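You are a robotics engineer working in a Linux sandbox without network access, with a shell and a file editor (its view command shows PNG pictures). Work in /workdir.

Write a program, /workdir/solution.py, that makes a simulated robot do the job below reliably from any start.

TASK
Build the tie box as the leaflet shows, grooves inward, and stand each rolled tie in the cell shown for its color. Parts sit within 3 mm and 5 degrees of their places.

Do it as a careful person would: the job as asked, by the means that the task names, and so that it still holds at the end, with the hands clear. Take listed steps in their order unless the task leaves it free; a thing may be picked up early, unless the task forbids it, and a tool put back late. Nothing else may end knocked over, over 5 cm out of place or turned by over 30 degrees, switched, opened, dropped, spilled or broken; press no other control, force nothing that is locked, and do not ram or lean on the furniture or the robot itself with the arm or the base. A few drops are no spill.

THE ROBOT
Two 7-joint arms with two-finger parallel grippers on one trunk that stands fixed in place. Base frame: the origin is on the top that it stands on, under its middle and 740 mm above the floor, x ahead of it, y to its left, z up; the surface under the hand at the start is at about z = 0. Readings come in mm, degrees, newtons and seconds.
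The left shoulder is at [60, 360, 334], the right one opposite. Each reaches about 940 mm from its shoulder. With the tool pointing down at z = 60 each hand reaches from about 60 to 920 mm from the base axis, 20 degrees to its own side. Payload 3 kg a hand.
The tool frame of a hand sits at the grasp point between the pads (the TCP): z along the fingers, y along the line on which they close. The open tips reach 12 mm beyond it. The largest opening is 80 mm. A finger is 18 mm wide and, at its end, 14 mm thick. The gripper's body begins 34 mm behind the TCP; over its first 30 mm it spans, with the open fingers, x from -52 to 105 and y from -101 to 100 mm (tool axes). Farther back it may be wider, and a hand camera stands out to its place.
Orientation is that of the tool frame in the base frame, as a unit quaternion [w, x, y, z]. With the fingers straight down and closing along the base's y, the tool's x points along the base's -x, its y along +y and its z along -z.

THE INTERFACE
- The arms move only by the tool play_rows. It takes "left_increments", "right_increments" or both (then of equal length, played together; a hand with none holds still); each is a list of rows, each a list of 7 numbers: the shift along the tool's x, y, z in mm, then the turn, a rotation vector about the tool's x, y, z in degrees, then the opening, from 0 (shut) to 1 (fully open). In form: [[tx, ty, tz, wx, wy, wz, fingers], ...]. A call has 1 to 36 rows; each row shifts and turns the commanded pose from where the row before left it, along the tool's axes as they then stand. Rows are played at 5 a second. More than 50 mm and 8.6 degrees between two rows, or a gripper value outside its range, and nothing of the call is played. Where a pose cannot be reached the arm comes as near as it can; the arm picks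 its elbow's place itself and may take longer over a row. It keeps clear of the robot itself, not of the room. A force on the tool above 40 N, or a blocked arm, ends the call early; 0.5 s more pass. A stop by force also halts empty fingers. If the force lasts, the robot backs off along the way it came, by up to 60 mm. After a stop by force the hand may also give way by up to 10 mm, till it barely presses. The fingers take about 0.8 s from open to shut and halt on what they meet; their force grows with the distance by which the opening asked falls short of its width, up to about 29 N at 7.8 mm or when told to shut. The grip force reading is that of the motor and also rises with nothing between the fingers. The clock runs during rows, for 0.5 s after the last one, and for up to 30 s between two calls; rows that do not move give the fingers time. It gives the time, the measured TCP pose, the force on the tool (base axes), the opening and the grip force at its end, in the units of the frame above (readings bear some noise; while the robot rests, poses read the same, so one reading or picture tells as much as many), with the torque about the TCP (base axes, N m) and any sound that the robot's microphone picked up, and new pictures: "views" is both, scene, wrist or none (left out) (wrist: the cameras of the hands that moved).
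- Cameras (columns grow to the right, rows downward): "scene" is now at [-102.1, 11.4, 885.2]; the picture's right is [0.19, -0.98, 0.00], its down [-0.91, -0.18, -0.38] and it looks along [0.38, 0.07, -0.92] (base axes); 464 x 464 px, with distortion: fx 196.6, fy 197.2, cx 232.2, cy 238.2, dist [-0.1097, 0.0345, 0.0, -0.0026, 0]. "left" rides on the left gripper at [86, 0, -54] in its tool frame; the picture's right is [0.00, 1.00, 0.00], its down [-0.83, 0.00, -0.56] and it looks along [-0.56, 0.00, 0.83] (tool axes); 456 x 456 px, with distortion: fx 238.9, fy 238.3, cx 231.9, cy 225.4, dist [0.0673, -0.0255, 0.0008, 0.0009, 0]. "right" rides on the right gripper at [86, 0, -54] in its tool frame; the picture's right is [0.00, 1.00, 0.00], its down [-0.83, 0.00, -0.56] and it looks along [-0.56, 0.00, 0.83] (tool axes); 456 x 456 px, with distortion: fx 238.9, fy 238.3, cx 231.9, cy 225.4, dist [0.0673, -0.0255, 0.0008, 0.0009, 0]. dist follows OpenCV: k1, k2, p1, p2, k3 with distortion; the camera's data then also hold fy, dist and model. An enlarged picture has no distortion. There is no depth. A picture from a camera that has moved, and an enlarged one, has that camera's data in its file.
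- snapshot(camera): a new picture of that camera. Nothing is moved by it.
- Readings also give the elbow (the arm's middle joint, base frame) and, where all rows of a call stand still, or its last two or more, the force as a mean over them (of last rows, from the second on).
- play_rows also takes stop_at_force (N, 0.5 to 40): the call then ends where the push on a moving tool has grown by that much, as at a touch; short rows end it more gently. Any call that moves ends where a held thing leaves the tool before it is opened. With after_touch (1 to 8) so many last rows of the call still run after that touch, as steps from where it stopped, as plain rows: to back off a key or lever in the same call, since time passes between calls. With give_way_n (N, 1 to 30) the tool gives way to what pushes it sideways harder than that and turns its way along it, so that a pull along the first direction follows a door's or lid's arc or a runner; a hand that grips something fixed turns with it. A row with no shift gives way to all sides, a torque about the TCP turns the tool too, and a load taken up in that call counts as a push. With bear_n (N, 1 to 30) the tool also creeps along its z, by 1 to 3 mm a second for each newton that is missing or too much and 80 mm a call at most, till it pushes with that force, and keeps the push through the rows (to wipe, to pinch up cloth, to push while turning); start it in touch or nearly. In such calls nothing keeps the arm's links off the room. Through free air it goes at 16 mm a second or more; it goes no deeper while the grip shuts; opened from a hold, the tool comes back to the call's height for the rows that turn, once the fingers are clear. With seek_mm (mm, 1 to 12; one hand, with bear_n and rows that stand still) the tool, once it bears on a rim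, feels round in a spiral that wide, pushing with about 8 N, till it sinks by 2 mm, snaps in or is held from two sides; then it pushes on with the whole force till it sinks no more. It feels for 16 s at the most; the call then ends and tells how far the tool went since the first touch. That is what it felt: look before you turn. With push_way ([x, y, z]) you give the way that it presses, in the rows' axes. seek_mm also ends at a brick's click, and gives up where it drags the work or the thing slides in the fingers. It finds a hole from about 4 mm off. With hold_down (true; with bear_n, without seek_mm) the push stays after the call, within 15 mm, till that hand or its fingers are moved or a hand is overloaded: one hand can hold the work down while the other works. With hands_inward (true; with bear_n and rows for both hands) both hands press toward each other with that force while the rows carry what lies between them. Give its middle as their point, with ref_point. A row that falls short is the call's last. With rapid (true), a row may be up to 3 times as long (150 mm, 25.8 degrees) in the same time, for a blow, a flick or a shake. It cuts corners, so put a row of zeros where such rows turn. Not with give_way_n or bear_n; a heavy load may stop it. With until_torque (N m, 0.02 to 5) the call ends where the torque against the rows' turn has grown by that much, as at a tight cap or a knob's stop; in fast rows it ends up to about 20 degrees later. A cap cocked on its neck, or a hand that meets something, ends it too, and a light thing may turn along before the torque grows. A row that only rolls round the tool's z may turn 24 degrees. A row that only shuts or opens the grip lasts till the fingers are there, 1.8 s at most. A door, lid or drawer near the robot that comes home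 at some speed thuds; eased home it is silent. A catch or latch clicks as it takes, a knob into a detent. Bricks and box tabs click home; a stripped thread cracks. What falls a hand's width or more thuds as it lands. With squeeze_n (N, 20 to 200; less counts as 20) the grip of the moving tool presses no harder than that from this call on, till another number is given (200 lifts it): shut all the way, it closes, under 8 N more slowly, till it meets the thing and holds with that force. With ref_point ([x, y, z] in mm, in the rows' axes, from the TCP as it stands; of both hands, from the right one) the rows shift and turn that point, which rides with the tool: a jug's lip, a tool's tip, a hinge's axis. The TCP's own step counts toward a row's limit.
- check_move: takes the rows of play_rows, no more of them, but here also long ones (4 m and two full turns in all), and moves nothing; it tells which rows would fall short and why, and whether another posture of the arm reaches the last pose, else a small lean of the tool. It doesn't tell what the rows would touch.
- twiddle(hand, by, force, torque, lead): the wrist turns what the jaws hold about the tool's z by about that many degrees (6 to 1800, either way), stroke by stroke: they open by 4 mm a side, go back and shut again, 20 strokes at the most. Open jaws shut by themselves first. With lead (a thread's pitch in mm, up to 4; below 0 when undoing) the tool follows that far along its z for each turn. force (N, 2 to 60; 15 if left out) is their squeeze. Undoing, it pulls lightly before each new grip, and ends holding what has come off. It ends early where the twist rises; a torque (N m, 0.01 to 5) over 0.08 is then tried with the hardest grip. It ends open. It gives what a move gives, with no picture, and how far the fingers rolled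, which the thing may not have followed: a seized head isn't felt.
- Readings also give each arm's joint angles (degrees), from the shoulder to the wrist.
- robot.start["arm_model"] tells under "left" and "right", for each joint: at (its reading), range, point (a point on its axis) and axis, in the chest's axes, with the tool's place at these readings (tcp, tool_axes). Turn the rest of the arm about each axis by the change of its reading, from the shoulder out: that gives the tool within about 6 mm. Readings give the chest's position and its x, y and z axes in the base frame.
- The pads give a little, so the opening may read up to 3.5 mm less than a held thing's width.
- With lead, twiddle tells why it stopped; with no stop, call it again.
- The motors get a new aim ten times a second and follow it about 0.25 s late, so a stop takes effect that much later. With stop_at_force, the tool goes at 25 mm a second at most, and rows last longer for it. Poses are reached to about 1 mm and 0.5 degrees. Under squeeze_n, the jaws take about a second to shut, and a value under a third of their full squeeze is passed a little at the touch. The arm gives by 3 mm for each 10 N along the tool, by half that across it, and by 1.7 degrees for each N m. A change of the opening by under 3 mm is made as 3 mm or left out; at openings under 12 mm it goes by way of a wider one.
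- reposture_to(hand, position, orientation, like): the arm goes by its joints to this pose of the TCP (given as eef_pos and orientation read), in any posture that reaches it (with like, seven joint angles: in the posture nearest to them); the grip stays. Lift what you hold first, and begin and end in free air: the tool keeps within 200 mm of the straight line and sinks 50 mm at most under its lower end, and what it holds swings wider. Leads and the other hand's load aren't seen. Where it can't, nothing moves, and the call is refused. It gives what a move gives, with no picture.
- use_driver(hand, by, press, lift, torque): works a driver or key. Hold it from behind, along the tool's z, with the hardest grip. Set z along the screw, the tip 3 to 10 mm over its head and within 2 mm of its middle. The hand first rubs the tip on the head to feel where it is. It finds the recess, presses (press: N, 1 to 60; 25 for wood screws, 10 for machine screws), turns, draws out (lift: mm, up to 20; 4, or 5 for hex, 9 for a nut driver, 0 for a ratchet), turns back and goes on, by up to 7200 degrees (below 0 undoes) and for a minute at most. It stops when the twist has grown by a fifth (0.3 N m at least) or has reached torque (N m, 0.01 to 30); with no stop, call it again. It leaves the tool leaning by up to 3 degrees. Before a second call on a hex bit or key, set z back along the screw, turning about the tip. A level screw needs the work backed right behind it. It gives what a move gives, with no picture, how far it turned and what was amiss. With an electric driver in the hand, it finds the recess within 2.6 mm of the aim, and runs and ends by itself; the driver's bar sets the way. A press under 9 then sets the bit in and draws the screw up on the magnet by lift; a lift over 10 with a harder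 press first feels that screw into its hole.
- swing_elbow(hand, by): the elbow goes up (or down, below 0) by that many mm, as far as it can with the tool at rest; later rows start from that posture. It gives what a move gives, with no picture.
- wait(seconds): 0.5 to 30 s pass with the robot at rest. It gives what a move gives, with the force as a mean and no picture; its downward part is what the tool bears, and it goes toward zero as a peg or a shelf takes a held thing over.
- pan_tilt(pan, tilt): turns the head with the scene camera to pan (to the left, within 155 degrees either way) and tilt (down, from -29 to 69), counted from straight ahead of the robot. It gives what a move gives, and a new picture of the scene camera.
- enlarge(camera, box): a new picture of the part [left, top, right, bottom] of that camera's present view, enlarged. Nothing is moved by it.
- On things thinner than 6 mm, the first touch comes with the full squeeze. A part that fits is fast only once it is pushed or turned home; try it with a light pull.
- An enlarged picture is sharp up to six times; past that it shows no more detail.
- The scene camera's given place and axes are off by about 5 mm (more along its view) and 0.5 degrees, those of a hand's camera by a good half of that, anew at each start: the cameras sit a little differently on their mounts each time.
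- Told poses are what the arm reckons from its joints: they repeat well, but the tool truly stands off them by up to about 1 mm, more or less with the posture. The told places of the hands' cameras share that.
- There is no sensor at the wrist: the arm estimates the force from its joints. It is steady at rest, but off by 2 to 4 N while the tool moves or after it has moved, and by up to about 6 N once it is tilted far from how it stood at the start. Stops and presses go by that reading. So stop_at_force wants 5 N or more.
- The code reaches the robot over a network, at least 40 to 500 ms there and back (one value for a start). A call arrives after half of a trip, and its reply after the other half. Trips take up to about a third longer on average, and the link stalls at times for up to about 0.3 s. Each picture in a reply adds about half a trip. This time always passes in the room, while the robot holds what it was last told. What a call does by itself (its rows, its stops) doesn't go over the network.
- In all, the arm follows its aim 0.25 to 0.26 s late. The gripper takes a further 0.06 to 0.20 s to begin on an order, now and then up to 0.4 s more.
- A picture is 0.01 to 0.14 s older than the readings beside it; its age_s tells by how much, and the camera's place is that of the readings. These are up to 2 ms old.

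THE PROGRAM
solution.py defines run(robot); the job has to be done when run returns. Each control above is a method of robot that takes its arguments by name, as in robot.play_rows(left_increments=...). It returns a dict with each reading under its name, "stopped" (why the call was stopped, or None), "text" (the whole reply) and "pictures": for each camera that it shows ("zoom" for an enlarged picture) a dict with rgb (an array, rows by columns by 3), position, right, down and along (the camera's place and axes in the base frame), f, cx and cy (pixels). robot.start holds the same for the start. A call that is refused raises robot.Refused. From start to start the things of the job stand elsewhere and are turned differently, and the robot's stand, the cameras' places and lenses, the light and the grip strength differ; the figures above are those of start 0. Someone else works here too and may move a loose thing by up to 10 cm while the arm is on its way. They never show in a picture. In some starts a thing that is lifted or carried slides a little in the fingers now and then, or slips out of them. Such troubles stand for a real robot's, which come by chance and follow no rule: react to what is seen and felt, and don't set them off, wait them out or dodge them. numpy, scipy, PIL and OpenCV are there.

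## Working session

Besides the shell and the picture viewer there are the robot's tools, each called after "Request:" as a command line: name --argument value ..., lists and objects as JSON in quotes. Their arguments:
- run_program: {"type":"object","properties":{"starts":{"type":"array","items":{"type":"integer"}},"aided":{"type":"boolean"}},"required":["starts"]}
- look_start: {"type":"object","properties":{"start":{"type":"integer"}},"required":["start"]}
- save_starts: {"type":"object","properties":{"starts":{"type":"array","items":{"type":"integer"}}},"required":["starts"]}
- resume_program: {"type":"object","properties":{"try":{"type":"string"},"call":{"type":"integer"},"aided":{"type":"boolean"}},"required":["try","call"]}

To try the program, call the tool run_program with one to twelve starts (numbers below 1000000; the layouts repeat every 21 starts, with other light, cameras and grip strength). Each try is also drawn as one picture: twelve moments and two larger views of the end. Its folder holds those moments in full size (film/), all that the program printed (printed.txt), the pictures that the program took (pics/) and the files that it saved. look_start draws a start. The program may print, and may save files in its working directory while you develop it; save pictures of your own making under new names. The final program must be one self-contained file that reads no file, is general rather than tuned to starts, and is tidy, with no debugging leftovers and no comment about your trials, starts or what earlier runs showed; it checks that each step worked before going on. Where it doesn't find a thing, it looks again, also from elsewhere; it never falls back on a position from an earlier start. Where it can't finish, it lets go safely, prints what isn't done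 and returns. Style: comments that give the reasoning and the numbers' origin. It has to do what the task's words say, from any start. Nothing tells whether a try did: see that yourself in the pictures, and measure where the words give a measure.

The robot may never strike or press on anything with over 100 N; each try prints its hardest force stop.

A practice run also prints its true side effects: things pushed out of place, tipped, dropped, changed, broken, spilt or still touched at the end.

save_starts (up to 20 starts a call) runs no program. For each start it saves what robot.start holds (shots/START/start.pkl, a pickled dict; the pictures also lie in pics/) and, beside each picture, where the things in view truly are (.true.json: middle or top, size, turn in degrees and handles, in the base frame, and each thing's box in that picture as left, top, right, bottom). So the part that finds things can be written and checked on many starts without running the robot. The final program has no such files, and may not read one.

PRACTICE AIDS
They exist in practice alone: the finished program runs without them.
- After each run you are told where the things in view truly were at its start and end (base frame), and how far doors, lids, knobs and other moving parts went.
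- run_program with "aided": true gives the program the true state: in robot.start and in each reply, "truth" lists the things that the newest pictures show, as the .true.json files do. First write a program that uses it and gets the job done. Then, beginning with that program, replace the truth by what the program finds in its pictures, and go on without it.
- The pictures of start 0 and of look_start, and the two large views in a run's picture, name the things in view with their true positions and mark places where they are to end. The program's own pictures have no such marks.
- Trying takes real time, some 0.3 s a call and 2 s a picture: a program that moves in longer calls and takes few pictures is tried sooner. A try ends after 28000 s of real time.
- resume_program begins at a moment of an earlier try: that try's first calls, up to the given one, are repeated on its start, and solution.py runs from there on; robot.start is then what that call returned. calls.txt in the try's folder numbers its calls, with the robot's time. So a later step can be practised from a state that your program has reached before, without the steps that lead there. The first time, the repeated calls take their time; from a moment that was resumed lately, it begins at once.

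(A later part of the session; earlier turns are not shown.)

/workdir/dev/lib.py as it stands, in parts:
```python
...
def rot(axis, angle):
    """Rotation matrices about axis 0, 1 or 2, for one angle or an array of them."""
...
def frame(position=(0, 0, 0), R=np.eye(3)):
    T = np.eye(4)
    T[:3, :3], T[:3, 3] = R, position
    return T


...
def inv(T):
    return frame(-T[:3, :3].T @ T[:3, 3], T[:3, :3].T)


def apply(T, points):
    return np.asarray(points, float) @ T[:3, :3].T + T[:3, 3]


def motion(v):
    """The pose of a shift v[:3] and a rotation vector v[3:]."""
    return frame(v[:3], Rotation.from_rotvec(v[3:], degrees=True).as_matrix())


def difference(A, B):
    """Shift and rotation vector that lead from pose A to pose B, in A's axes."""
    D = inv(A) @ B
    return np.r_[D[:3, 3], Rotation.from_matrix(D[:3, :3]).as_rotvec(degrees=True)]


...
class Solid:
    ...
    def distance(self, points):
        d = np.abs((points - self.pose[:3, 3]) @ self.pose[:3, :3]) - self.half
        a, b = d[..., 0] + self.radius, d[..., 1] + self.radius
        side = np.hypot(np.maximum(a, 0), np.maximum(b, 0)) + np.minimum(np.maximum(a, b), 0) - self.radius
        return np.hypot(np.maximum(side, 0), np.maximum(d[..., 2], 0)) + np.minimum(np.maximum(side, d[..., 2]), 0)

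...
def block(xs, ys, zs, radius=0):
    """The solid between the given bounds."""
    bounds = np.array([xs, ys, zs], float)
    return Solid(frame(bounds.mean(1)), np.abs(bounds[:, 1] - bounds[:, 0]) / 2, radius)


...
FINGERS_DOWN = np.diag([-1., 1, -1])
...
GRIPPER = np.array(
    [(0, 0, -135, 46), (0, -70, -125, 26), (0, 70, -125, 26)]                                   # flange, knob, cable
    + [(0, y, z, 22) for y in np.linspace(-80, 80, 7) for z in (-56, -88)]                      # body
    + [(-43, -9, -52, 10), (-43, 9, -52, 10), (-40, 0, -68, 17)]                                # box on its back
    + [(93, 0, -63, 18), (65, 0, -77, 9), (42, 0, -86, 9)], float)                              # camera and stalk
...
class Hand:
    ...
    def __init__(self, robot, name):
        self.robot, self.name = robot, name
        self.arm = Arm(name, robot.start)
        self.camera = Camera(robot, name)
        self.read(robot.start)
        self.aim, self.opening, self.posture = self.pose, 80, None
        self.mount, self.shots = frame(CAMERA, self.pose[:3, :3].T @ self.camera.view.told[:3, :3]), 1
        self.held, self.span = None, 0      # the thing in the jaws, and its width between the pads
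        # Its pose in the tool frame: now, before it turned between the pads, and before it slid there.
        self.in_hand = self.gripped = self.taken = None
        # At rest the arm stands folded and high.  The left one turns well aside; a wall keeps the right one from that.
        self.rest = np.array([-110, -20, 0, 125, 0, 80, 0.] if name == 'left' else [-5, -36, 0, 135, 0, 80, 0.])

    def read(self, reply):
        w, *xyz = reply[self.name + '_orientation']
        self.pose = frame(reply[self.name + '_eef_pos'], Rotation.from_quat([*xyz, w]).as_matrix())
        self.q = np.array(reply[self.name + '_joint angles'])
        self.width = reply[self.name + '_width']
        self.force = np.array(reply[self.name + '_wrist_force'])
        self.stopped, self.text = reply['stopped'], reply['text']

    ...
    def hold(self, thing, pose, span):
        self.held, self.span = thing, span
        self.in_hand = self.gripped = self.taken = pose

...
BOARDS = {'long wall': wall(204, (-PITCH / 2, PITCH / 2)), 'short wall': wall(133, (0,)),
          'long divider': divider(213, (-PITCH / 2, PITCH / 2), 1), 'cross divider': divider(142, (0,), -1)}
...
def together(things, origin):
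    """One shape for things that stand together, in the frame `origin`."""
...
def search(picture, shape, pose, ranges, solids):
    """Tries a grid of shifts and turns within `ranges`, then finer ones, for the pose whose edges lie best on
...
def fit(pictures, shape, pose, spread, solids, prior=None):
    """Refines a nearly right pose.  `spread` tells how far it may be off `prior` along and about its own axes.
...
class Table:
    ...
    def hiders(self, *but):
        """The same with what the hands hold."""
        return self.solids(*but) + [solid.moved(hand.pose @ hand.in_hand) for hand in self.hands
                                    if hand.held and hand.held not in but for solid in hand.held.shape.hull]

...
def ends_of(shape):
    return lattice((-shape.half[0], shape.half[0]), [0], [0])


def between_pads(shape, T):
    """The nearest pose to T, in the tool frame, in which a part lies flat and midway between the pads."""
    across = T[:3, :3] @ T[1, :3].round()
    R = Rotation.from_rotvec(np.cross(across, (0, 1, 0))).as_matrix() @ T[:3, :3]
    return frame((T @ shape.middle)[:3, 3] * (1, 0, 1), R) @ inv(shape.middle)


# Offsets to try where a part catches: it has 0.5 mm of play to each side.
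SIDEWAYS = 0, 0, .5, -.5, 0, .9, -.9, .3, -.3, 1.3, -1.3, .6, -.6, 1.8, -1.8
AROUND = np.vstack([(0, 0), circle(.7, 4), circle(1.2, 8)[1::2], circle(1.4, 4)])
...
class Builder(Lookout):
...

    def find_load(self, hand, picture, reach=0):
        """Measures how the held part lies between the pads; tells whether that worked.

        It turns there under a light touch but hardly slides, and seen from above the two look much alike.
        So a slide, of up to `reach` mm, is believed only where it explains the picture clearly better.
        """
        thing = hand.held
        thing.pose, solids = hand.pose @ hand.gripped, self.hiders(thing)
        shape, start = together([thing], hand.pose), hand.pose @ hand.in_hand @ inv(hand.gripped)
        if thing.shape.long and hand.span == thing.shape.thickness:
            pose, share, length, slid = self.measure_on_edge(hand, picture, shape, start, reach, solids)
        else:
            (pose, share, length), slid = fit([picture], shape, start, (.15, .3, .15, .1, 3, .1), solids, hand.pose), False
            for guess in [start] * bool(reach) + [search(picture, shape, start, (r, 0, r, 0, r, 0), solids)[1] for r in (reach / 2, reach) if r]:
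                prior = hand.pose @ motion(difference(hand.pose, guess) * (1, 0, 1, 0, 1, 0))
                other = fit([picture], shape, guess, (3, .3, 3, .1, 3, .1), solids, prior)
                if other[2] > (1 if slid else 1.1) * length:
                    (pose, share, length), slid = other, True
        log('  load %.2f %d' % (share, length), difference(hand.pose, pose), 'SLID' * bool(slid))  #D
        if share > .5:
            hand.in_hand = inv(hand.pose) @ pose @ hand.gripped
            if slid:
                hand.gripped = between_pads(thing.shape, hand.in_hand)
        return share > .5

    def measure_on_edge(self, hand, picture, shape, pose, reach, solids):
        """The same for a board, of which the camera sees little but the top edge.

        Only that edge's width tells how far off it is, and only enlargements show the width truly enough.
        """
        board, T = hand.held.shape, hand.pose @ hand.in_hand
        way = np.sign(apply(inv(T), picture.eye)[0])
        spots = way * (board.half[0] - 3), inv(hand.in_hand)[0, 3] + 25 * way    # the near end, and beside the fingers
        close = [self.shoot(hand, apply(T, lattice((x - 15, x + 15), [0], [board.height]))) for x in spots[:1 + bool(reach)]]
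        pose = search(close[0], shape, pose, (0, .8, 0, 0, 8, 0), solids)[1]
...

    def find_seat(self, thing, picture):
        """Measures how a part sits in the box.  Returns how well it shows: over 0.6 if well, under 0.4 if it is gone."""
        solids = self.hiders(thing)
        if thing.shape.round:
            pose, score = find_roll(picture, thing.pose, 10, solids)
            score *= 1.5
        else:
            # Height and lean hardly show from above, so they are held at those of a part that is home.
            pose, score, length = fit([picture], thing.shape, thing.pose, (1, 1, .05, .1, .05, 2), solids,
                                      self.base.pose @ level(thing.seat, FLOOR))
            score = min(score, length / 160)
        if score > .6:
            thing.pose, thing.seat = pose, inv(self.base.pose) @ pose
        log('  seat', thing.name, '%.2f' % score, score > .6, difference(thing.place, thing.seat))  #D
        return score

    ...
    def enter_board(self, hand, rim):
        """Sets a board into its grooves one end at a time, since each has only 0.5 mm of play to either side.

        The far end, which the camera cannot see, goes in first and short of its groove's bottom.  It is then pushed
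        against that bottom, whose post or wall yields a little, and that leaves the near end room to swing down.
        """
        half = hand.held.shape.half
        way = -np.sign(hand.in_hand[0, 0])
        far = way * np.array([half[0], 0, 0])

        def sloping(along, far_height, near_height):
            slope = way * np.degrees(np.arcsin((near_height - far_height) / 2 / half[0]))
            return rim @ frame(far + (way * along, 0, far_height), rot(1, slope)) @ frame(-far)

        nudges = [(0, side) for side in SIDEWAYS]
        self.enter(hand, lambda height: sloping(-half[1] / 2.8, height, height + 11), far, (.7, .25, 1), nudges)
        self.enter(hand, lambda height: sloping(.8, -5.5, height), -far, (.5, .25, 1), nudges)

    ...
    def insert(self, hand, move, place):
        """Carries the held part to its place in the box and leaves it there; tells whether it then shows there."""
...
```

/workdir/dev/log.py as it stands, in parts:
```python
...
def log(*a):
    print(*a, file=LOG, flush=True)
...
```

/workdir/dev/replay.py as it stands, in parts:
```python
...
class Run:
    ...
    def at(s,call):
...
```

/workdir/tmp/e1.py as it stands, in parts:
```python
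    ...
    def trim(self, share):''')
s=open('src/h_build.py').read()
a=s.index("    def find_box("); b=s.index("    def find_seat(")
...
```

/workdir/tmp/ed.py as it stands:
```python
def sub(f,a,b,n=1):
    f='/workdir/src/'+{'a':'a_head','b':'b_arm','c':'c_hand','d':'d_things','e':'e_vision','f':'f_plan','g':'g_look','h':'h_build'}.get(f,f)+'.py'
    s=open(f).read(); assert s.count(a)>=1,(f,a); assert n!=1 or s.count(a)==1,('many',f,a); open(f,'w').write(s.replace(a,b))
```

```bash
cd /workdir && cat src/e_vision.py | sed -n 1,375p
```

```text
# ---------------------------------------------------------------------------------------------- finding things by colour

# Colours as measured against the table top, which takes out each camera's cast and exposure:
# log(red / green), log(blue / green), the tolerance of these two, and the range of log(brightness).
COLOURS = {
    'table': (0, 0, .09, -1, .7), 'red': (1.15, .2, .42, -2, .5), 'blue': (-.25, .75, .3, -2, .5),
    'yellow': (.33, -.95, .3, -1.2, .8), 'green': (-.6, -.3, .27, -2, .2), 'purple': (.52, .8, .27, -2, .5),
    'white': (.12, .1, .08, -.25, 1.2), 'felt': (.17, .02, .08, -.3, .6), 'post': (.38, -.36, .16, -1.3, .6),
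    'dark wood': (.44, -.14, .17, -1.5, -.2), 'red wood': (.75, -.35, .24, -2.2, .1), 'pale wood': (.27, -.25, .13, -.9, .7),
    'teal': (-.7, .05, .3, -2, 0)}
CELL = 4    # of the grid on which things are searched; it covers the table
GRID = np.stack(np.meshgrid(np.arange(-140, 760, CELL), np.arange(-820, 900, CELL), indexing='ij'), -1).astype(float)


def tints(picture):
    """The picture in the terms of COLOURS."""
    log = np.log(cv2.GaussianBlur(picture.rgb, (0, 0), 1) + 3)
    tint = np.dstack([log[..., 0] - log[..., 1], log[..., 2] - log[..., 1], log.mean(-1)])
    pale_green = norm(tint[..., :2] - (-.14, -.16)) < .13
    return tint - (np.median(tint[pale_green], 0) if pale_green.mean() > .02 else (-.12, -.17, np.median(tint[..., 2])))


def likeness(tint, colour):
    red, blue, tolerance, dark, bright = COLOURS[colour]
    lit = np.clip(np.minimum(tint[..., 2] - dark, bright - tint[..., 2]) / .15 + .5, 0, 1)
    return (np.clip(2.5 - 1.5 * norm(tint[..., :2] - (red, blue)) / tolerance, 0, 1) * lit).astype(np.float32)


def covered(picture, points, solids, grow):
    """Which points are hidden in the picture by the robot or by one of the solids."""
    rays = points - picture.eye
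    hidden = np.zeros(len(points), bool)
    for solid in solids:
        hidden |= solid.hides(picture.eye, points, grow)
    for solid, margin in picture.screens:
        hidden |= solid.hides(picture.eye, points, margin)
    centres, lengths = picture.spheres[:, :3] - picture.eye, norm(rays)[:, None]
    along = np.clip(rays / lengths @ centres.T, 0, lengths)
    misses = norm(centres) ** 2 - 2 * along * (rays / lengths @ centres.T) + along ** 2
    return hidden | (misses < picture.spheres[:, 3] ** 2).any(1)


class Evidence:
    """Where on the table some pictures show which colour, leaving out the robot and the things already explained."""

    def __init__(self, pictures):
        self.pictures, self.tints = pictures, [tints(picture) for picture in pictures]
        pixels = lattice(*[np.arange(1.5, len(pictures[0].rgb) + 8, 4)] * 2, [0])[:, 1::-1]
        self.grounds = [picture.on_level(pixels, 0) for picture in pictures]
        self.hidden = [covered(picture, ground, [], 0) for picture, ground in zip(pictures, self.grounds)]

    def explain(self, solids):
        for picture, ground, hidden in zip(self.pictures, self.grounds, self.hidden):
            for solid in solids:
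                hidden |= solid.hides(picture.eye, ground, 4)

    def level(self, colour, z):
        """How much each cell of the grid, at height z, looks like the colour, and whether it is seen at all."""
        total = np.zeros(GRID.shape, np.float32)
        for picture, tint, hidden in zip(self.pictures, self.tints, self.hidden):
            side = round(len(hidden) ** .5)
            seen = cv2.resize(1 - hidden.reshape(side, side).astype(np.float32), None, fx=4, fy=4)[:len(tint), :len(tint)]
            corner = np.r_[GRID[0, 0], z] - picture.eye
            rays = picture.pose[:3, :3].T @ np.c_[(0, CELL, 0), (CELL, 0, 0), corner]
            lens = np.array([[picture.f, 0, picture.centre[0]], [0, picture.f, picture.centre[1]], [0, 0, 1]])
            warped = cv2.warpPerspective(np.dstack([likeness(tint, colour) * seen, seen]), lens @ rays, GRID.shape[1::-1],
                                         flags=cv2.INTER_LINEAR | cv2.WARP_INVERSE_MAP)
            total += warped * ((GRID - GRID[0, 0]) @ picture.pose[:2, 2] + corner @ picture.pose[:3, 2] > 0)[..., None]
        return total[..., 0] / np.maximum(total[..., 1], 1), np.minimum(total[..., 1], 1)

    def patch(self, colour, allowed):
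        """The place with most of that colour on it, and what share of a square of 20 mm that is."""
        share = np.where(allowed, cv2.blur(self.level(colour, 12)[0], (5, 5)), 0)
        return share.max(), GRID[np.unravel_index(share.argmax(), share.shape)]

    def best(self, shape, allowed=True, rest=np.eye(4), turns=None):
        """The score (1 at best) and the pose of the best match.  What is not seen counts a little for it."""
        layers = {}
        for colour, weight, points in shape.marks:
            for x, y, z in apply(rest, points):
                layers.setdefault((colour, round(z / 2) * 2), []).append((x, y, weight / len(points)))
        maps = {key: self.level(*key) for key in layers}
        maps = {key: like + .3 * (1 - seen) for key, (like, seen) in maps.items()}
        half = int(max(norm(np.array(points)[:, :2]).max() for points in layers.values()) / CELL) + 1
        found = []
        for turn in turns or shape.turns:
            score = 0
            for key, points in layers.items():
                kernel = np.zeros((2 * half + 1,) * 2, np.float32)
                cells = np.round(np.array(points)[:, :2] @ rot(2, turn)[:2, :2].T / CELL).astype(int) + half
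                np.add.at(kernel, tuple(cells.T), np.array(points)[:, 2])
                score = score + cv2.filter2D(maps[key], -1, kernel, borderType=cv2.BORDER_REPLICATE)
            score = np.where(allowed, cv2.GaussianBlur(score, (3, 3), 0), -1)
            at = np.unravel_index(score.argmax(), score.shape)
            found.append((float(score[at]), upright(*GRID[at], 0, turn) @ rest))
        return max(found, key=lambda match: match[0])


# ---------------------------------------------------------------------------------------------- measuring things by edges

def gradients(picture):
    """The colour gradients along the picture's columns and rows, and the least one that stands for an edge."""
    if picture.gradients is None:
        smooth = cv2.GaussianBlur(picture.rgb, (0, 0), .9)
        du, dv = (cv2.Sobel(smooth, -1, *order, scale=1 / 8) for order in ((1, 0), (0, 1)))
        grain = np.percentile(np.hypot(norm(du), norm(dv)), 30)
        picture.gradients = du, dv, 1.5 * grain + .008 * smooth.mean(-1)
    return picture.gradients


def visible_edges(picture, shape, pose, solids, spacing):
    """Points about `spacing` pixels apart on those edges that the picture should show, and their directions."""
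    edges, eye = shape.edges, apply(inv(pose), picture.eye)
    ends = picture.pixels(apply(pose, edges))
    counts = np.clip(norm(ends[:, 1] - ends[:, 0]) / spacing, 0, 200).round().astype(int)
    index = np.repeat(np.arange(len(edges)), counts)
    share = np.concatenate([(np.arange(count) + .5) / max(count, 1) for count in counts])
    ways = edges[index, 1] - edges[index, 0]
    points = edges[index, 0] + share[:, None] * ways
    placed = apply(pose, points)
    keep = picture.inside(picture.pixels(placed), 4) & ((placed - picture.eye) @ picture.pose[:3, 2] > 15)
    for solid in shape.blocks:
        keep &= ~solid.hides(eye, points, -.3)
    keep[keep] = ~covered(picture, placed[keep], solids, .7)
    return points[keep], ways[keep] / norm(ways[keep])[:, None]


def normals_of(picture, pose, points, ways):
    pixels = picture.pixels(apply(pose, points))
    along = picture.pixels(apply(pose, points + ways)) - pixels
    return pixels, along[:, ::-1] * (-1, 1) / (norm(along)[:, None] + 1e-9)


def search(picture, shape, pose, ranges, solids):
    """Tries a grid of shifts and turns within `ranges`, then finer ones, for the pose whose edges lie best on
    the picture's.  Returns the length of edge that agrees, in pixels, and that pose."""
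    du, dv, floor = gradients(picture)
    uu, vv, uv = (du * du).sum(-1), (dv * dv).sum(-1), (du * dv).sum(-1)
    # Edges as vectors of twice their angle, so that they can be blurred; strong ones count no more than clear ones.
    field = np.dstack([uu - vv, 2 * uv]) / (uu + vv + (2.5 * floor) ** 2)[..., None]
    pixel = norm(apply(pose, (0, 0, shape.height / 2)) - picture.eye) / picture.f
    levers = np.r_[1, 1, 1, np.radians([max(shape.size, shape.height) * .7] * 2 + [shape.size * .7])]
    spans = np.array(ranges) * levers
    while True:
        step = max(spans.max() / (80, 18, 5, 3)[(spans > 0).sum() - 1], .8 * pixel)
        points, ways = visible_edges(picture, shape, pose, solids, max(5, step / pixel))
        if len(points) < 6:
            return 0, pose
        moves = np.array(list(itertools.product(*[np.linspace(-s, s, 2 * int(np.ceil(s / step)) + 1) for s in spans]))) / levers
        turns = pose[:3, :3] @ Rotation.from_rotvec(moves[:, 3:], degrees=True).as_matrix()
        pixels = picture.pixels(points @ np.swapaxes(turns, 1, 2) + apply(pose, moves[:, None, :3]))
        x, y = normals_of(picture, pose, points, ways)[1].T
        blurred = cv2.GaussianBlur(field, (0, 0), max(.6 * step / pixel, .6))
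        scores = (picture.sample(blurred, pixels) * np.c_[x * x - y * y, 2 * x * y]).sum((1, 2))
        pose = pose @ motion(moves[scores.argmax()])
        if step <= 1.5 * pixel:
            return 5 * scores.max(), pose
        spans = np.minimum(spans, 1.5 * step)


def match_edges(picture, shape, pose, solids, reach):
    """For points on the model's edges, the nearest edge in the picture within `reach` pixels across them.

    Returns the points that have one, the normals, the edges' places along these, and the directions of all edges tried.
    """
    points, ways = visible_edges(picture, shape, pose, solids, 4)
    if not len(points):
        return points, np.zeros((0, 2)), np.zeros(0), ways
    pixels, normals = normals_of(picture, pose, points, ways)
    du, dv, floor = gradients(picture)
    steps = np.arange(-reach - .5, reach + .6, .5)
    probes = pixels[:, None, None] + normals[:, None, None] * steps[:, None, None] + (normals[:, ::-1] * (-1, 1))[:, None, None] * [[-1.5], [0], [1.5]]
    across = norm((picture.sample(du, probes) * normals[:, 0, None, None, None] + picture.sample(dv, probes) * normals[:, 1, None, None, None]).mean(2))
    across /= picture.sample(floor, pixels)[:, None]
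    before, here, after = across[:, :-2], across[:, 1:-1], across[:, 2:]
    merit = np.where((here > before) & (here >= after) & (here > 1.3), np.sqrt(here) * np.exp(-(steps[1:-1] / reach) ** 2), 0)
    rows, best = np.arange(len(points)), merit.argmax(1)
    before, here, after = before[rows, best], here[rows, best], after[rows, best]
    offsets = steps[1:-1][best] + .25 * (before - after) / np.minimum(before - 2 * here + after, -1e-6)
    found = merit.max(1) > 0
    return points[found], normals[found], ((pixels * normals).sum(1) + offsets)[found], np.vstack([ways[found], ways[~found]])


def misfit(picture, pose, matches):
    points, normals, places, _ = matches
    return (picture.pixels(apply(pose, points)) * normals).sum(1) - places


def fit(pictures, shape, pose, spread, solids, prior=None):
    """Refines a nearly right pose.  `spread` tells how far it may be off `prior` along and about its own axes.

    Returns the pose, the share of its visible edges that lie on edges of the pictures, and their length in pixels.
    A wrong pose may well fit all edges of one direction, so the share is held to that of the worse direction.
    """
    prior, spread = pose if prior is None else prior, np.maximum(spread, 1e-3)
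    for reach in 4, 3, 2:
        matches = [match_edges(picture, shape, pose, solids, reach) for picture in pictures]
        for _ in range(3):
            errors = np.array([np.concatenate([misfit(picture, pose @ motion(v), m) for picture, m in zip(pictures, matches)])
                               for v in np.vstack([np.zeros(6), .01 * np.eye(6)])])
            J, weights = (errors[1:] - errors[0]) / .01, 1 / (1 + (errors[0] / (.25 * reach)) ** 2)
            pose = pose @ motion(np.linalg.solve(J * weights @ J.T + np.diag(spread ** -2.),
                                                 difference(pose, prior) / spread ** 2 - J * weights @ errors[0]))
    agreeing = np.abs(errors[0]) < 1.2
    tried, good = np.vstack([m[3] for m in matches]), np.vstack([m[3][:len(m[0])] for m in matches])[agreeing]
    few = 4 + len(tried) / 12    # so few points of a direction prove nothing
    by_direction = ((good ** 2).sum(0) + few) / ((tried ** 2).sum(0) + few)
    return pose, min(len(good) / max(len(tried), 1), by_direction[:2].min() + .1), 4 * len(good)


def find_roll(picture, pose, reach, solids):
    """Finds the middle of a tie's top, round which the lines of its spiral run, within `reach` mm of the pose.

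    Returns the pose and how well the edges there run round it: 0.55 to 0.8 on a tie, under 0.25 elsewhere.
    """
    step, radius = .5, 22
    span = np.arange(-reach - radius, reach + radius + .1, step)
    points = apply(pose, lattice(span, span, [75]))
    pixels = picture.pixels(points)
    top = np.log(picture.sample(picture.rgb.max(-1), pixels) + 3).reshape(len(span), -1)
    slope = np.stack(np.gradient(cv2.GaussianBlur(top, (0, 0), 1.2)), -1) @ (1, 1j)
    seen = (picture.inside(pixels) & ~covered(picture, points, solids, 1)).reshape(top.shape)
    around = lattice(*[np.arange(-radius, radius + .1, step)] * 2, [0]) @ (1, 1j, 0)
    band = (np.abs(around) > 6) & (np.abs(around) < radius)
    kernel = (band * np.exp(-2j * np.angle(around))).reshape(round(len(around) ** .5), -1) / band.sum()
    scores = fftconvolve(seen * slope ** 2 / (np.abs(slope) ** 2 + .02 ** 2), kernel, 'valid').real
    best = np.array(np.unravel_index(scores.argmax(), scores.shape))
    return pose @ frame((*(best * step - reach), 0)), scores.max()


def calibrate(camera, pictures, base, solids, camera_spread, base_spread):
    """Finds how the camera truly sits, from pictures of the base, and corrects the base's pose with it."""
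    matches = []
    for picture in pictures:
        pose = search(picture, BASE, base.pose, (16, 16, 0, 0, 0, 3), solids)[1]
        pose = search(picture, BASE, pose, (8, 8, 10, 0, 0, 1), solids)[1]
        pose, share, length = fit([picture], BASE, pose, (9, 9, 6, 1, 1, 3), solids)
        if share < .75 or length < 100:
            raise Trouble(f'the {camera.name} camera does not see the base clearly')
        matches.append(match_edges(picture, BASE, pose, solids, 2))
    # Besides, each view may be off a little by itself, as the arm's told poses are.
    spread = np.r_[camera_spread, base_spread, np.tile([.3] * 3 + [.06] * 3, len(pictures))]

    def errors(scaled):
        v = (scaled * spread).reshape(-1, 6)
        for picture, own in zip(pictures, v[2:]):
            picture.pose = picture.told @ motion(v[0] + own)
        pixels = np.concatenate([misfit(picture, base.pose @ motion(v[1]), m) for picture, m in zip(pictures, matches)])
        return np.r_[np.arcsinh(3 * pixels) / 3, scaled]

    result = least_squares(errors, np.zeros(len(spread)))
    v = (result.x * spread).reshape(-1, 6)
    if np.abs(v[2:, :3]).max() > 1.5:
        raise Trouble(f'the views of the {camera.name} camera do not agree')
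    camera.correction, base.pose = motion(v[0]), base.pose @ motion(v[1])
    for picture in pictures:
        picture.pose = picture.told @ camera.correction
    return result, v


# ---------------------------------------------------------------------------------------------- parts that have fallen

def votes(picture, colour, things, spot):
    """For every second pixel: how far the view is free, and how well (up to 1) or badly (down to -1) a part of
    that colour would explain the pixel, compared with what is known to be there."""
    tint = tints(picture)[::2, ::2]
    ground = picture.on_level(lattice(*[2 * np.arange(len(tint))] * 2, [0])[:, 1::-1], 0)
    # The gaps of a tie's spiral and its stripes, up to 5 mm wide, are filled in.
    side = 2 * round(1.25 * picture.f / norm(picture.eye - spot)) + 1
    like = cv2.morphologyEx(likeness(tint, colour), cv2.MORPH_CLOSE, np.ones((side, side))).ravel()
    tint, free = tint.reshape(-1, 3), np.ones(len(ground))
    known = likeness(tint, 'table')
    for thing in things:
        entry = np.min([solid.entry(picture.eye, ground, 1) for solid in thing.solids], 0)
        front = entry < free
        free[front] = entry[front]
        known[front] = np.max([likeness(tint[front], mark[0]) for mark in thing.shape.marks], 0)
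    hidden = covered(picture, ground, [], 0)
    layers = np.c_[free * norm(ground - picture.eye), ~hidden * (like - np.maximum(known, .4 - like))]
    return layers.astype(np.float32).reshape(round(len(ground) ** .5), -1, 2)


def find_anyhow(pictures, shape, things, spot, reach):
    """Finds a part by its colour in pictures from different sides, however it lies within `reach` mm of the spot.

    Many random poses each climb to where the part's outline covers most of its colour; the worst drop out on the way.
    Returns the best score (about 1 if all is seen well) and the last few poses.
    """
    random, hull = np.random.default_rng(0), shape.hull[0]
    skin = apply(hull.pose, random.uniform(-1, 1, (20000, 3)) * (hull.half + 1))
    skin = skin[np.abs(hull.distance(skin)) < 1][:700]
    normals = np.stack([hull.distance(skin + d) - hull.distance(skin - d) for d in .05 * np.eye(3)], -1) * 10
    skin -= normals * hull.distance(skin)[:, None] + hull.pose[:3, 3]
    sharp = [votes(picture, shape.marks[0][0], things, (*spot, 20)) for picture in pictures]

    def blurred(mm):
        sigmas = [max(mm * picture.f / norm(picture.eye - (*spot, 20)) / 2, .5) for picture in pictures]
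        return [np.dstack([layers[..., 0], cv2.GaussianBlur(layers[..., 1], (0, 0), sigma)]) for layers, sigma in zip(sharp, sigmas)]

    def score(maps, points, normals=None):
        total = 0
        for picture, layers in zip(pictures, maps):
            rays, pixels = picture.eye - points, picture.pixels(points)
            free, vote = np.moveaxis(picture.sample(layers, pixels / 2), -1, 0)
            facing = 1 if normals is None else np.maximum((normals * rays).sum(-1), 0) / norm(rays)
            total = total + facing * vote * (picture.inside(pixels) & (norm(rays) < free + 5))
        return 4 * total.mean(-1) / len(pictures)    # a convex body shows a quarter of its skin

    middles = random.uniform((*(spot - reach), 3), (*(spot + reach), 110), (40000, 3))
    middles = middles[np.argsort(-score(blurred(3), middles[:, None]))[random.integers(600, size=800) ** 2 // 600]]
    turns = Rotation.random(800, random_state=0).as_matrix()
    turns[::2] = rot(2, random.uniform(0, 360, 400)) @ rot(0, random.choice((0, 90), 400))    # standing or lying flat
    levers = np.sqrt((hull.half ** 2).sum() - hull.half ** 2)
    for step, keep in (14, 400), (10, 200), (7, 100), (5, 50), (3, 24), (2, 12), (1, 6):
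        maps, count = blurred(step / 2), int(100 + 600 / step)
        for _ in range(5):
            moves = random.normal(0, step, (len(middles), 6, 6)) * (random.random((len(middles), 6, 6)) < .5)
            moves[:, 0] = 0
            middles = middles[:, None] + moves[..., :3]
            turns = turns[:, None] @ Rotation.from_rotvec(moves[..., 3:].reshape(-1, 3) / levers).as_matrix().reshape(-1, 6, 3, 3)
            axes, up = np.swapaxes(turns, -1, -2), np.abs(turns[..., 2, :])
            lowest = up @ (hull.half - (hull.radius, hull.radius, 0)) + hull.radius * norm(up[..., :2])
            middles[..., 2] = np.maximum(middles[..., 2], lowest)    # nothing sinks into the table
            scores = score(maps, skin[:count] @ axes + middles[..., None, :], normals[:count] @ axes)
            best = np.arange(len(scores)), scores.argmax(1)
            middles, turns, scores = middles[best], turns[best], scores[best]
        order = np.argsort(-scores)[:keep]
        middles, turns = middles[order], turns[order]
    return scores.max(), [frame(middle, R) @ inv(shape.middle) for middle, R in zip(middles, turns)]


def top_shows(picture, pose, solids):
    """1 if the picture shows a post's brass dot or its socket where the pose has them, -1 if the other way round, else 0."""
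    for sign, z in (1, POST.height), (-1, 0):
        points = apply(pose, np.vstack([core(2, [z]), ring([(-8, -8), (-8, 0), (0, -8), (-8, 8), (8, -8)], [z])]))
        ray, pixels = picture.eye - points[0], picture.pixels(points)
        if sign * pose[:3, 2] @ ray > .25 * norm(ray) and picture.inside(pixels).all() and not covered(picture, points, solids, 0).any():
            blue = picture.sample(tints(picture), pixels)[:, 1]
            return sign if blue[:9].mean() - blue[9:].mean() < -.22 else -sign    # the dot has 0.4 to 0.8 less than the wood
    return 0


def at_rest(shape, pose, tolerance):
    """The pose in which the part lies or stands flat on the table or the base, if that is within the tolerance."""
    if shape.round:
        pose = pose @ upright(0, 0, 0, np.degrees(np.arctan2(pose[2, 1], pose[2, 0])))
    up = pose[2, :3]
    face = np.sign(up) * (np.abs(up) == np.abs(up).max())
    R = pose[:3, :3] @ Rotation.align_vectors([up], [face])[0].as_matrix()
    rest = upright(*(pose @ shape.middle)[:2, 3]) @ shape.resting(R)
    points = shape.edges.reshape(-1, 3)
    off, z = min((norm(apply(raised(rest, z), points) - apply(pose, points)).max(), z) for z in (0, FLOOR))
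    return raised(rest, z) if off < tolerance else pose


def measure_anyhow(pictures, shape, poses, solids):
    """Picks the best of some rough poses by the part's edges, and tells which way round it is.  None if none fits."""
    if shape.round:    # a tie's two ends are alike
        pose = poses[0] if poses[0][2, 2] > 0 else shape.turned_over(poses[0], rot(0, 180))
        return at_rest(shape, pose, 8)

    def best(poses):
        return max((fit(pictures, shape, pose, (4, 4, 4, 6, 6, 6), solids) for pose in poses), key=lambda result: result[1] * result[2])

    flips = rot(2, np.arange(0, 360, 90)) if shape is POST else [np.eye(3), *(rot(axis, 180) for axis in range(3))]
    pose = best([shape.turned_over(pose, R) for pose in poses for R in flips])[0]
    pose, share, length = best([shape.turned_over(pose, R) for R in flips])
    log('  anyhow %.2f %d' % (share, length), [top_shows(picture, pose, solids) for picture in pictures] if shape is POST else '')  #D
    if shape is POST and sum(top_shows(picture, pose, solids) for picture in pictures) < 0:
        pose = shape.turned_over(pose, POST_END_FOR_END)
    elif shape.thickness == 9 and pose[2, 2] < 0:    # a wall's two edges are alike
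        pose = shape.turned_over(pose, rot(1, 180))
    return at_rest(shape, pose, 2.5) if share > .55 and length > 200 else None
```

```bash
cd /workdir; ls runs | tr '\n' ' '
```

```text
002_start1 003_start2 004_start2 005_start2 006_start2 007_start2 008_start0 008_start1 008_start2 008_start3 008_start4 008_start5 008_start6 008_start7 008_start8 008_start9 009_start10 009_start11 009_start12 009_start13 009_start14 009_start15 009_start16 009_start17 009_start18 009_start19 010_start9 011_start9 012_start17 012_start2 012_start9 013_start2 014_start17 014_start2 014_start9 015_start2 016_start9 017_start17 017_start2 017_start4 017_start9 018_start2 019_start16 019_start17 019_start2 019_start4 019_start7 019_start9 020_start21 020_start22 020_start24 020_start26 020_start27 020_start29 020_start31 020_start32 020_start33 020_start34 020_start35 020_start36 021_start0 021_start10 021_start3 021_start5 022_start22 022_start26 022_start27 022_start29 022_start31 022_start32 022_start34 022_start35 023_start31 024_start22 024_start29 024_start32 025_start22 026_start22 026_start29 026_start32 026_start35 027_start22 028_start22 
```

```bash
cd /workdir && grep -h PECK runs/022_start26/log.txt | head -3; python - <<'E'
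import glob,re,collections
for run in ('008','009','019','020','021','022','024'):
    st=collections.defaultdict(lambda:[0,0]); tr=collections.Counter(); n=0
    for f in glob.glob(f'runs/{run}_*/log.txt'):
        n+=1
        for l in open(f):
            if l.startswith('====='): first=0
            if l.startswith('PECK'):
                name=' '.join(l.split()[1:3]); ok=' IN' in l
                if name!='corner post':
                    st[name+(' far' if first==0 else ' near')][0]+=1; st[name+(' far' if first==0 else ' near')][1]+=ok
                    first+=ok
            if l.startswith('Trouble') or 'Trouble: ' in l: tr[re.sub(r'(long|short|cross) ','',l.split('Trouble: ')[-1].strip()[:40])]+=1
    print(run,n,{k:f'{v[1]}/{v[0]}' for k,v in st.items()}); print('    ',dict(tr))
E
```

```text
PECK corner post [0. 0. 0.] [0. 0.] [-0.25 -0.39  2.11] [-0.35 -0.35 -4.26] IN [-1.4 -0.9  1.2]
PECK corner post [0. 0. 0.] [0. 0.] [-0.05 -0.4   2.45] [ 0.01 -0.22 -4.85] IN [-1.3  0.9  0.6]
PECK corner post [0. 0. 0.] [0. 0.] [-0.08  0.12  3.03] [ 0.16 -0.04 -4.55] IN [-0.4 -0.7  1.5]
008 0 {}
     {}
009 0 {}
     {}
019 6 {'long wall far': '6/6', 'long wall near': '6/6', 'short wall far': '6/6', 'short wall near': '6/6', 'long divider far': '3/3', 'long divider near': '3/4', 'cross divider far': '6/7', 'cross divider near': '6/6'}
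     {'the left arm cannot go there: it found n': 5, 'a step keeps failing': 5, 'the left arm was stopped: stopped in row': 4, 'no hand can reach there': 5, 'the right arm cannot go there': 13, 'the right arm cannot go there: it found ': 1, 'the corner post is not where it was': 5}
020 12 {'long wall far': '19/19', 'long wall near': '19/19', 'short wall far': '18/18', 'short wall near': '18/19', 'long divider far': '8/9', 'long divider near': '8/8', 'cross divider far': '16/16', 'cross divider near': '16/18'}
     {'the left arm was stopped: stopped in row': 3, 'the right arm cannot go there': 1, 'the divider does not go home': 3, 'the left arm cannot go there': 2, 'the right arm was stopped: stopped (righ': 2, 'cannot find: corner post': 5, 'the left arm cannot go there: it found n': 2, 'a step keeps failing': 4, 'no free way for the arm': 5, 'the fingers did not get hold': 1, 'the wall does not go home': 1, 'lost sight of the base': 1, 'cannot see in the box: corner post': 5}
021 4 {}
     {'cannot reach the wall': 6, 'a step keeps failing': 2, 'cannot reach the divider': 6}
022 8 {'long wall far': '17/23', 'long wall near': '17/17', 'short wall far': '16/16', 'short wall near': '16/16', 'long divider far': '9/9', 'long divider near': '9/9', 'cross divider far': '18/19', 'cross divider near': '18/22'}
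     {'the divider does not go home': 7, 'lost sight of the box': 2, 'no room to put the divider down': 4, 'a step keeps failing': 4, 'the left arm cannot go there': 12, 'the left arm was stopped: stopped in row': 4, 'the right arm was stopped: stopped in ro': 1, 'the left arm cannot go there: it found n': 1, 'no free way for the arm': 5, 'cannot find the box': 5}
024 3 {}
     {}
```

```bash
cd /workdir && cat > tmp/piv.py <<'E'
import sys; sys.path.insert(0,'dev')
from replay import *
for run in sys.argv[1:]:
    r=Run(run); last=None; n=0
    pecks=[]; call=0
    for l in open(f'runs/{run}/log.txt'):
        if l.startswith('#'): call=int(l.split()[0][1:])
        if 'MET' in l or 'BLOCKED' in l: pecks.append(call)
    for c,d in r.st.items():
        hs=[(h,g) for h,g,nm in zip(d['hands'],d['gripped'],('left','right')) if h[3] and nm==d['hand'] and h[3] in BOARDS]
        if not hs: last=None; continue
        j,h,p=r.at(c); sh=h.held.shape
        if p.f>300 or abs(h.gripped[1,1])<.9: continue
        if last is None:
            g=h.gripped; n=0; lc=c
            lean=np.degrees(np.arcsin(inv(g)[2,0])); end=sh.half[0]-abs(inv(g)[0,3])*np.sign(-g[0,3])*1 if 0 else apply(g,ends_of(sh)+(0,0,sh.height))[:,0].max()
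            print(f'\n{run[-2:]} {c} {h.held.name[:7]} lean {lean:.0f} endx {end:.0f}:',end=' ')
        last=c; n+=1
        if n>9: continue
        h.held.pose=h.pose@g; S=together([h.held],h.pose)
        pose,share,length=fit([p],S,h.pose,(.15,.3,.15,.1,3,.1),j.hiders(h.held),h.pose)
        print(('*' if any(lc<=k<c for k in pecks) else '')+'%.1f'%difference(h.pose,pose)[4],end=' '); lc=c
E
OMP_NUM_THREADS=1 python tmp/piv.py 026_start32 026_start29 026_start35
```

```text
32 237 long wa lean 20 endx 83: -0.6 -0.5 -0.5 *-0.7 -0.7 -0.6 -0.6 -0.6 
32 308 long wa lean 20 endx 84: 0.0 0.4 0.3 0.6 -0.1 0.1 -1.0 -3.6 
32 382 short w lean 30 endx 41: 0.1 *0.2 0.8 0.1 0.2 
32 442 short w lean 30 endx 90: 0.1 0.1 -0.0 -0.2 
32 501 long di lean 30 endx 78: 0.8 -2.3 -3.8 *-3.6 -4.0 -3.7 0.1 -2.7 -0.2 
32 587 cross d lean 30 endx 41: -0.1 0.5 1.0 *0.9 1.2 1.2 1.3 -0.8 6.4 
32 683 cross d lean 0 endx 86: 0.8 *0.8 0.8 0.8 0.8 
32 777 cross d lean 30 endx 41: -0.1 0.5 1.1 
29 229 long wa lean -0 endx 86: -0.1 0.2 -0.0 
29 284 long wa lean -10 endx 70: 0.4 0.4 0.4 0.5 0.4 *0.5 0.4 0.4 -0.3 
29 367 short w lean 10 endx 86: -0.1 *-0.2 -0.1 -0.3 -0.1 
29 434 short w lean 30 endx 41: 0.2 0.6 0.8 0.8 0.9 *0.8 1.0 *-0.4 0.7 
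29 608 short w lean 30 endx 40: 0.2 -0.9 *-0.8 -0.9 -0.9 -0.8 *-0.7 -0.4 -0.6 
29 696 long di lean 20 endx 83: 0.1 -3.0 -3.7 -4.5 -4.6 *-4.4 -4.2 -4.4 *-2.6 
29 1012 long di lean 0 endx 86: -0.1 -0.1 -0.1 
29 1076 cross d lean -0 endx 86: 1.0 0.9 1.0 0.9 
29 1133 cross d lean 30 endx 41: 0.4 0.9 2.1 2.4 2.6 2.7 *2.8 3.4 *1.1 
29 1354 cross d lean 20 endx 43: -0.5 0.8 0.8 0.9 
35 239 long wa lean 10 endx 86: -0.7 -0.8 -0.8 -0.8 -0.8 -0.7 -0.7 -0.5 -0.7 
35 312 long wa lean 30 endx 77: -0.8 -0.8 -0.8 
35 370 short w lean 10 endx 72: -0.2 -0.3 -0.3 
35 426 short w lean 10 endx 86: -2.6 -2.8 -2.5 -2.6 
35 485 long di lean 30 endx 77: 1.6 0.9 *1.3 1.5 *2.0 2.0 *2.4 2.5 2.5 
35 726 long di lean -0 endx 86: 0.7 0.6 0.4 
35 780 cross d lean 30 endx 89: 0.6 0.7 0.8 0.8 0.9 1.3 1.4 -2.0 0.3 
35 879 cross d lean -0 endx 85: 0.4 *0.2 0.2 0.2 0.2 1.0 0.6 0.5 0.4 
35 950 cross d lean 30 endx 90: 0.4 0.5 0.6 0.7 -3.8 -5.0 
35 1028 cross d lean 0 endx 86: 0.7 0.5 0.6 *0.6 1.9 1.8 4.1 
```

```bash
cd /workdir && python - <<'E'
import glob,re
for f in sorted(glob.glob('runs/02[0246]_*/log.txt')):
    first=False; out=[]; n=0
    for l in open(f):
        if l.startswith('====='): name=' '.join(l.split()[1:3]); first=True
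        if l.startswith('  load') and first:
            first=False
            if name=='corner post':
                n+=1
                v=[float(x) for x in re.search(r'\[(.*)\]',l).group(1).split()]
                if 'SLID' in l or abs(v[4])>1.5: out.append((v[0],v[2],v[4]))
    print(f[5:16],n,out)
E
```

```text
020_start21 4 []
020_start22 4 []
020_start24 4 []
020_start26 4 []
020_start27 3 []
020_start29 4 []
020_start31 4 []
020_start32 1 []
020_start33 4 []
020_start34 4 []
020_start35 4 []
020_start36 4 [(-0.15, -1.16, 0.37)]
022_start22 4 []
022_start26 4 []
022_start27 4 []
022_start29 4 []
022_start31 4 []
022_start32 4 [(0.91, -0.14, -0.54)]
022_start34 4 []
022_start35 4 []
024_start22 4 []
024_start29 4 []
024_start32 4 []
026_start22 3 []
026_start29 4 []
026_start32 3 []
026_start35 4 []
```

```bash
cd /workdir && cat tmp/ed.py && python - <<'E'
import sys; sys.path.insert(0,'tmp')
from ed import *
s=open('src/h_build.py').read()
a=s.index("    def find_load(self"); b=s.index("    def find_seat(self")
new='''    def find_load(self, hand, picture, reach=0):
        """Measures how the held part lies between the pads; tells whether that worked.

        It turns there under a light touch but hardly slides, and seen from above the two look much alike.
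        So a slide, of up to `reach` mm, is believed only where it explains the picture clearly better.

        Of a board on edge little but the top shows.  The light on its rounded edges makes its slope seem up to
        3 degrees off, but always by the same; so that error is noted while the board has not yet touched anything.
        """
        thing = hand.held
        thing.pose, solids = hand.pose @ hand.gripped, self.hiders(thing)
        on_edge = thing.shape.long and hand.span == thing.shape.thickness
        if on_edge and hand.slope_error is None:
            thing.pose = fit([picture], thing.shape, thing.pose, (.4, .3, 0, .1, 0, .1), solids)[0]
            hand.gripped = hand.in_hand = between_pads(thing.shape, inv(hand.pose) @ thing.pose)
            thing.pose = hand.pose @ hand.gripped
        shape = together([thing], hand.pose)
        start = hand.pose @ frame(R=rot(1, hand.slope_error or 0)) @ hand.in_hand @ inv(hand.gripped)
        (pose, share, length), slid = fit([picture], shape, start, (.15, .3, .15, .1, 3, .1), solids, hand.pose), False
        for guess in [start] * bool(reach) + [search(picture, shape, start, (r, 0, r, 0, r, 0), solids)[1] for r in (reach / 2, reach) if r]:
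            prior = hand.pose @ motion(difference(hand.pose, guess) * (1, 0, 1, 0, 1, 0))
            other = fit([picture], shape, guess, (3, .3, 3, .1, 3, .1), solids, prior)
            if other[2] > (1 if slid else 1.3 if on_edge else 1.1) * length:
                (pose, share, length), slid = other, True
        log('  load %.2f %d' % (share, length), difference(hand.pose, pose), hand.slope_error and '%.1f' % hand.slope_error, 'SLID' * slid)  #D
        if share > .5:
            if slid or hand.slope_error is None:
                hand.slope_error = np.clip(difference(hand.pose, pose)[4], -3, 3) * (on_edge and not slid)
            hand.in_hand = frame(R=rot(1, -hand.slope_error)) @ inv(hand.pose) @ pose @ hand.gripped
            if slid:
                hand.gripped = between_pads(thing.shape, hand.in_hand)
        return share > .5

'''
open('src/h_build.py','w').write(s[:a]+new+s[b:])
sub('c',"""        self.in_hand = self.gripped = self.taken = None
""","""        self.in_hand = self.gripped = self.taken = None
        self.slope_error = None    # how far it seems turned in the pictures when it is not
""")
sub('c',"        self.held, self.span = thing, span\n","        self.held, self.span, self.slope_error = thing, span, None\n")
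sub('h',"sloping(.8, -5.5, height), -far, (.5, .25, 1)","sloping(.7, -5.5, height), -far, (.55, .25, 1)")
sub('h',"SIDEWAYS = 0, 0, .5, -.5, 0, .9, -.9, .3, -.3, 1.3, -1.3, .6, -.6, 1.8, -1.8","SIDEWAYS = 0, 0, .5, -.5, .9, -.9, 1.4, -1.4")
E
python - <<'E'
import sys; sys.path.insert(0,'dev')
exec(open('/workdir/dev/lib.py').read().split('def run(')[0])
# how deep can a board be gripped at each lean before the gripper meets its top?
for lean in (0,10,20,30,40,50,-10,-18):
    R=FINGERS_DOWN@rot(1,lean)
    out=[]
    for depth in (6,8,9,9.5,10):
        T=frame((0,0,-depth),R); c=apply(T,GRIPPER[:,:3]); top=block((-200,200),(-4.5,4.5),(-50,0))
        g=top.distance(c)-GRIPPER[:,3]; out.append('%.1f(x%.0f)'%(g.min(),c[g.argmin(),0]))
    print(lean,out)
E
```

```text
def sub(f,a,b,n=1):
    f='/workdir/src/'+{'a':'a_head','b':'b_arm','c':'c_hand','d':'d_things','e':'e_vision','f':'f_plan','g':'g_look','h':'h_build'}.get(f,f)+'.py'
    s=open(f).read(); assert s.count(a)>=1,(f,a); assert n!=1 or s.count(a)==1,('many',f,a); open(f,'w').write(s.replace(a,b))
0 ['28.0(x0)', '26.0(x0)', '25.0(x0)', '24.5(x0)', '24.0(x0)']
10 ['27.1(x10)', '25.1(x10)', '24.1(x10)', '23.6(x10)', '23.1(x10)']
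20 ['18.5(x58)', '16.5(x58)', '15.6(x58)', '15.1(x58)', '14.6(x58)']
30 ['8.1(x63)', '6.2(x63)', '5.2(x63)', '4.7(x63)', '4.3(x63)']
40 ['-2.3(x66)', '-3.8(x66)', '-4.5(x66)', '-4.8(x66)', '-5.0(x66)']
50 ['-9.9(x78)', '-11.9(x78)', '-12.9(x78)', '-13.4(x78)', '-13.9(x78)']
-10 ['21.9(x-103)', '19.9(x-103)', '18.9(x-103)', '18.4(x-103)', '17.9(x-103)']
-18 ['7.2(x-108)', '5.2(x-108)', '4.2(x-108)', '3.7(x-108)', '3.2(x-108)']
```

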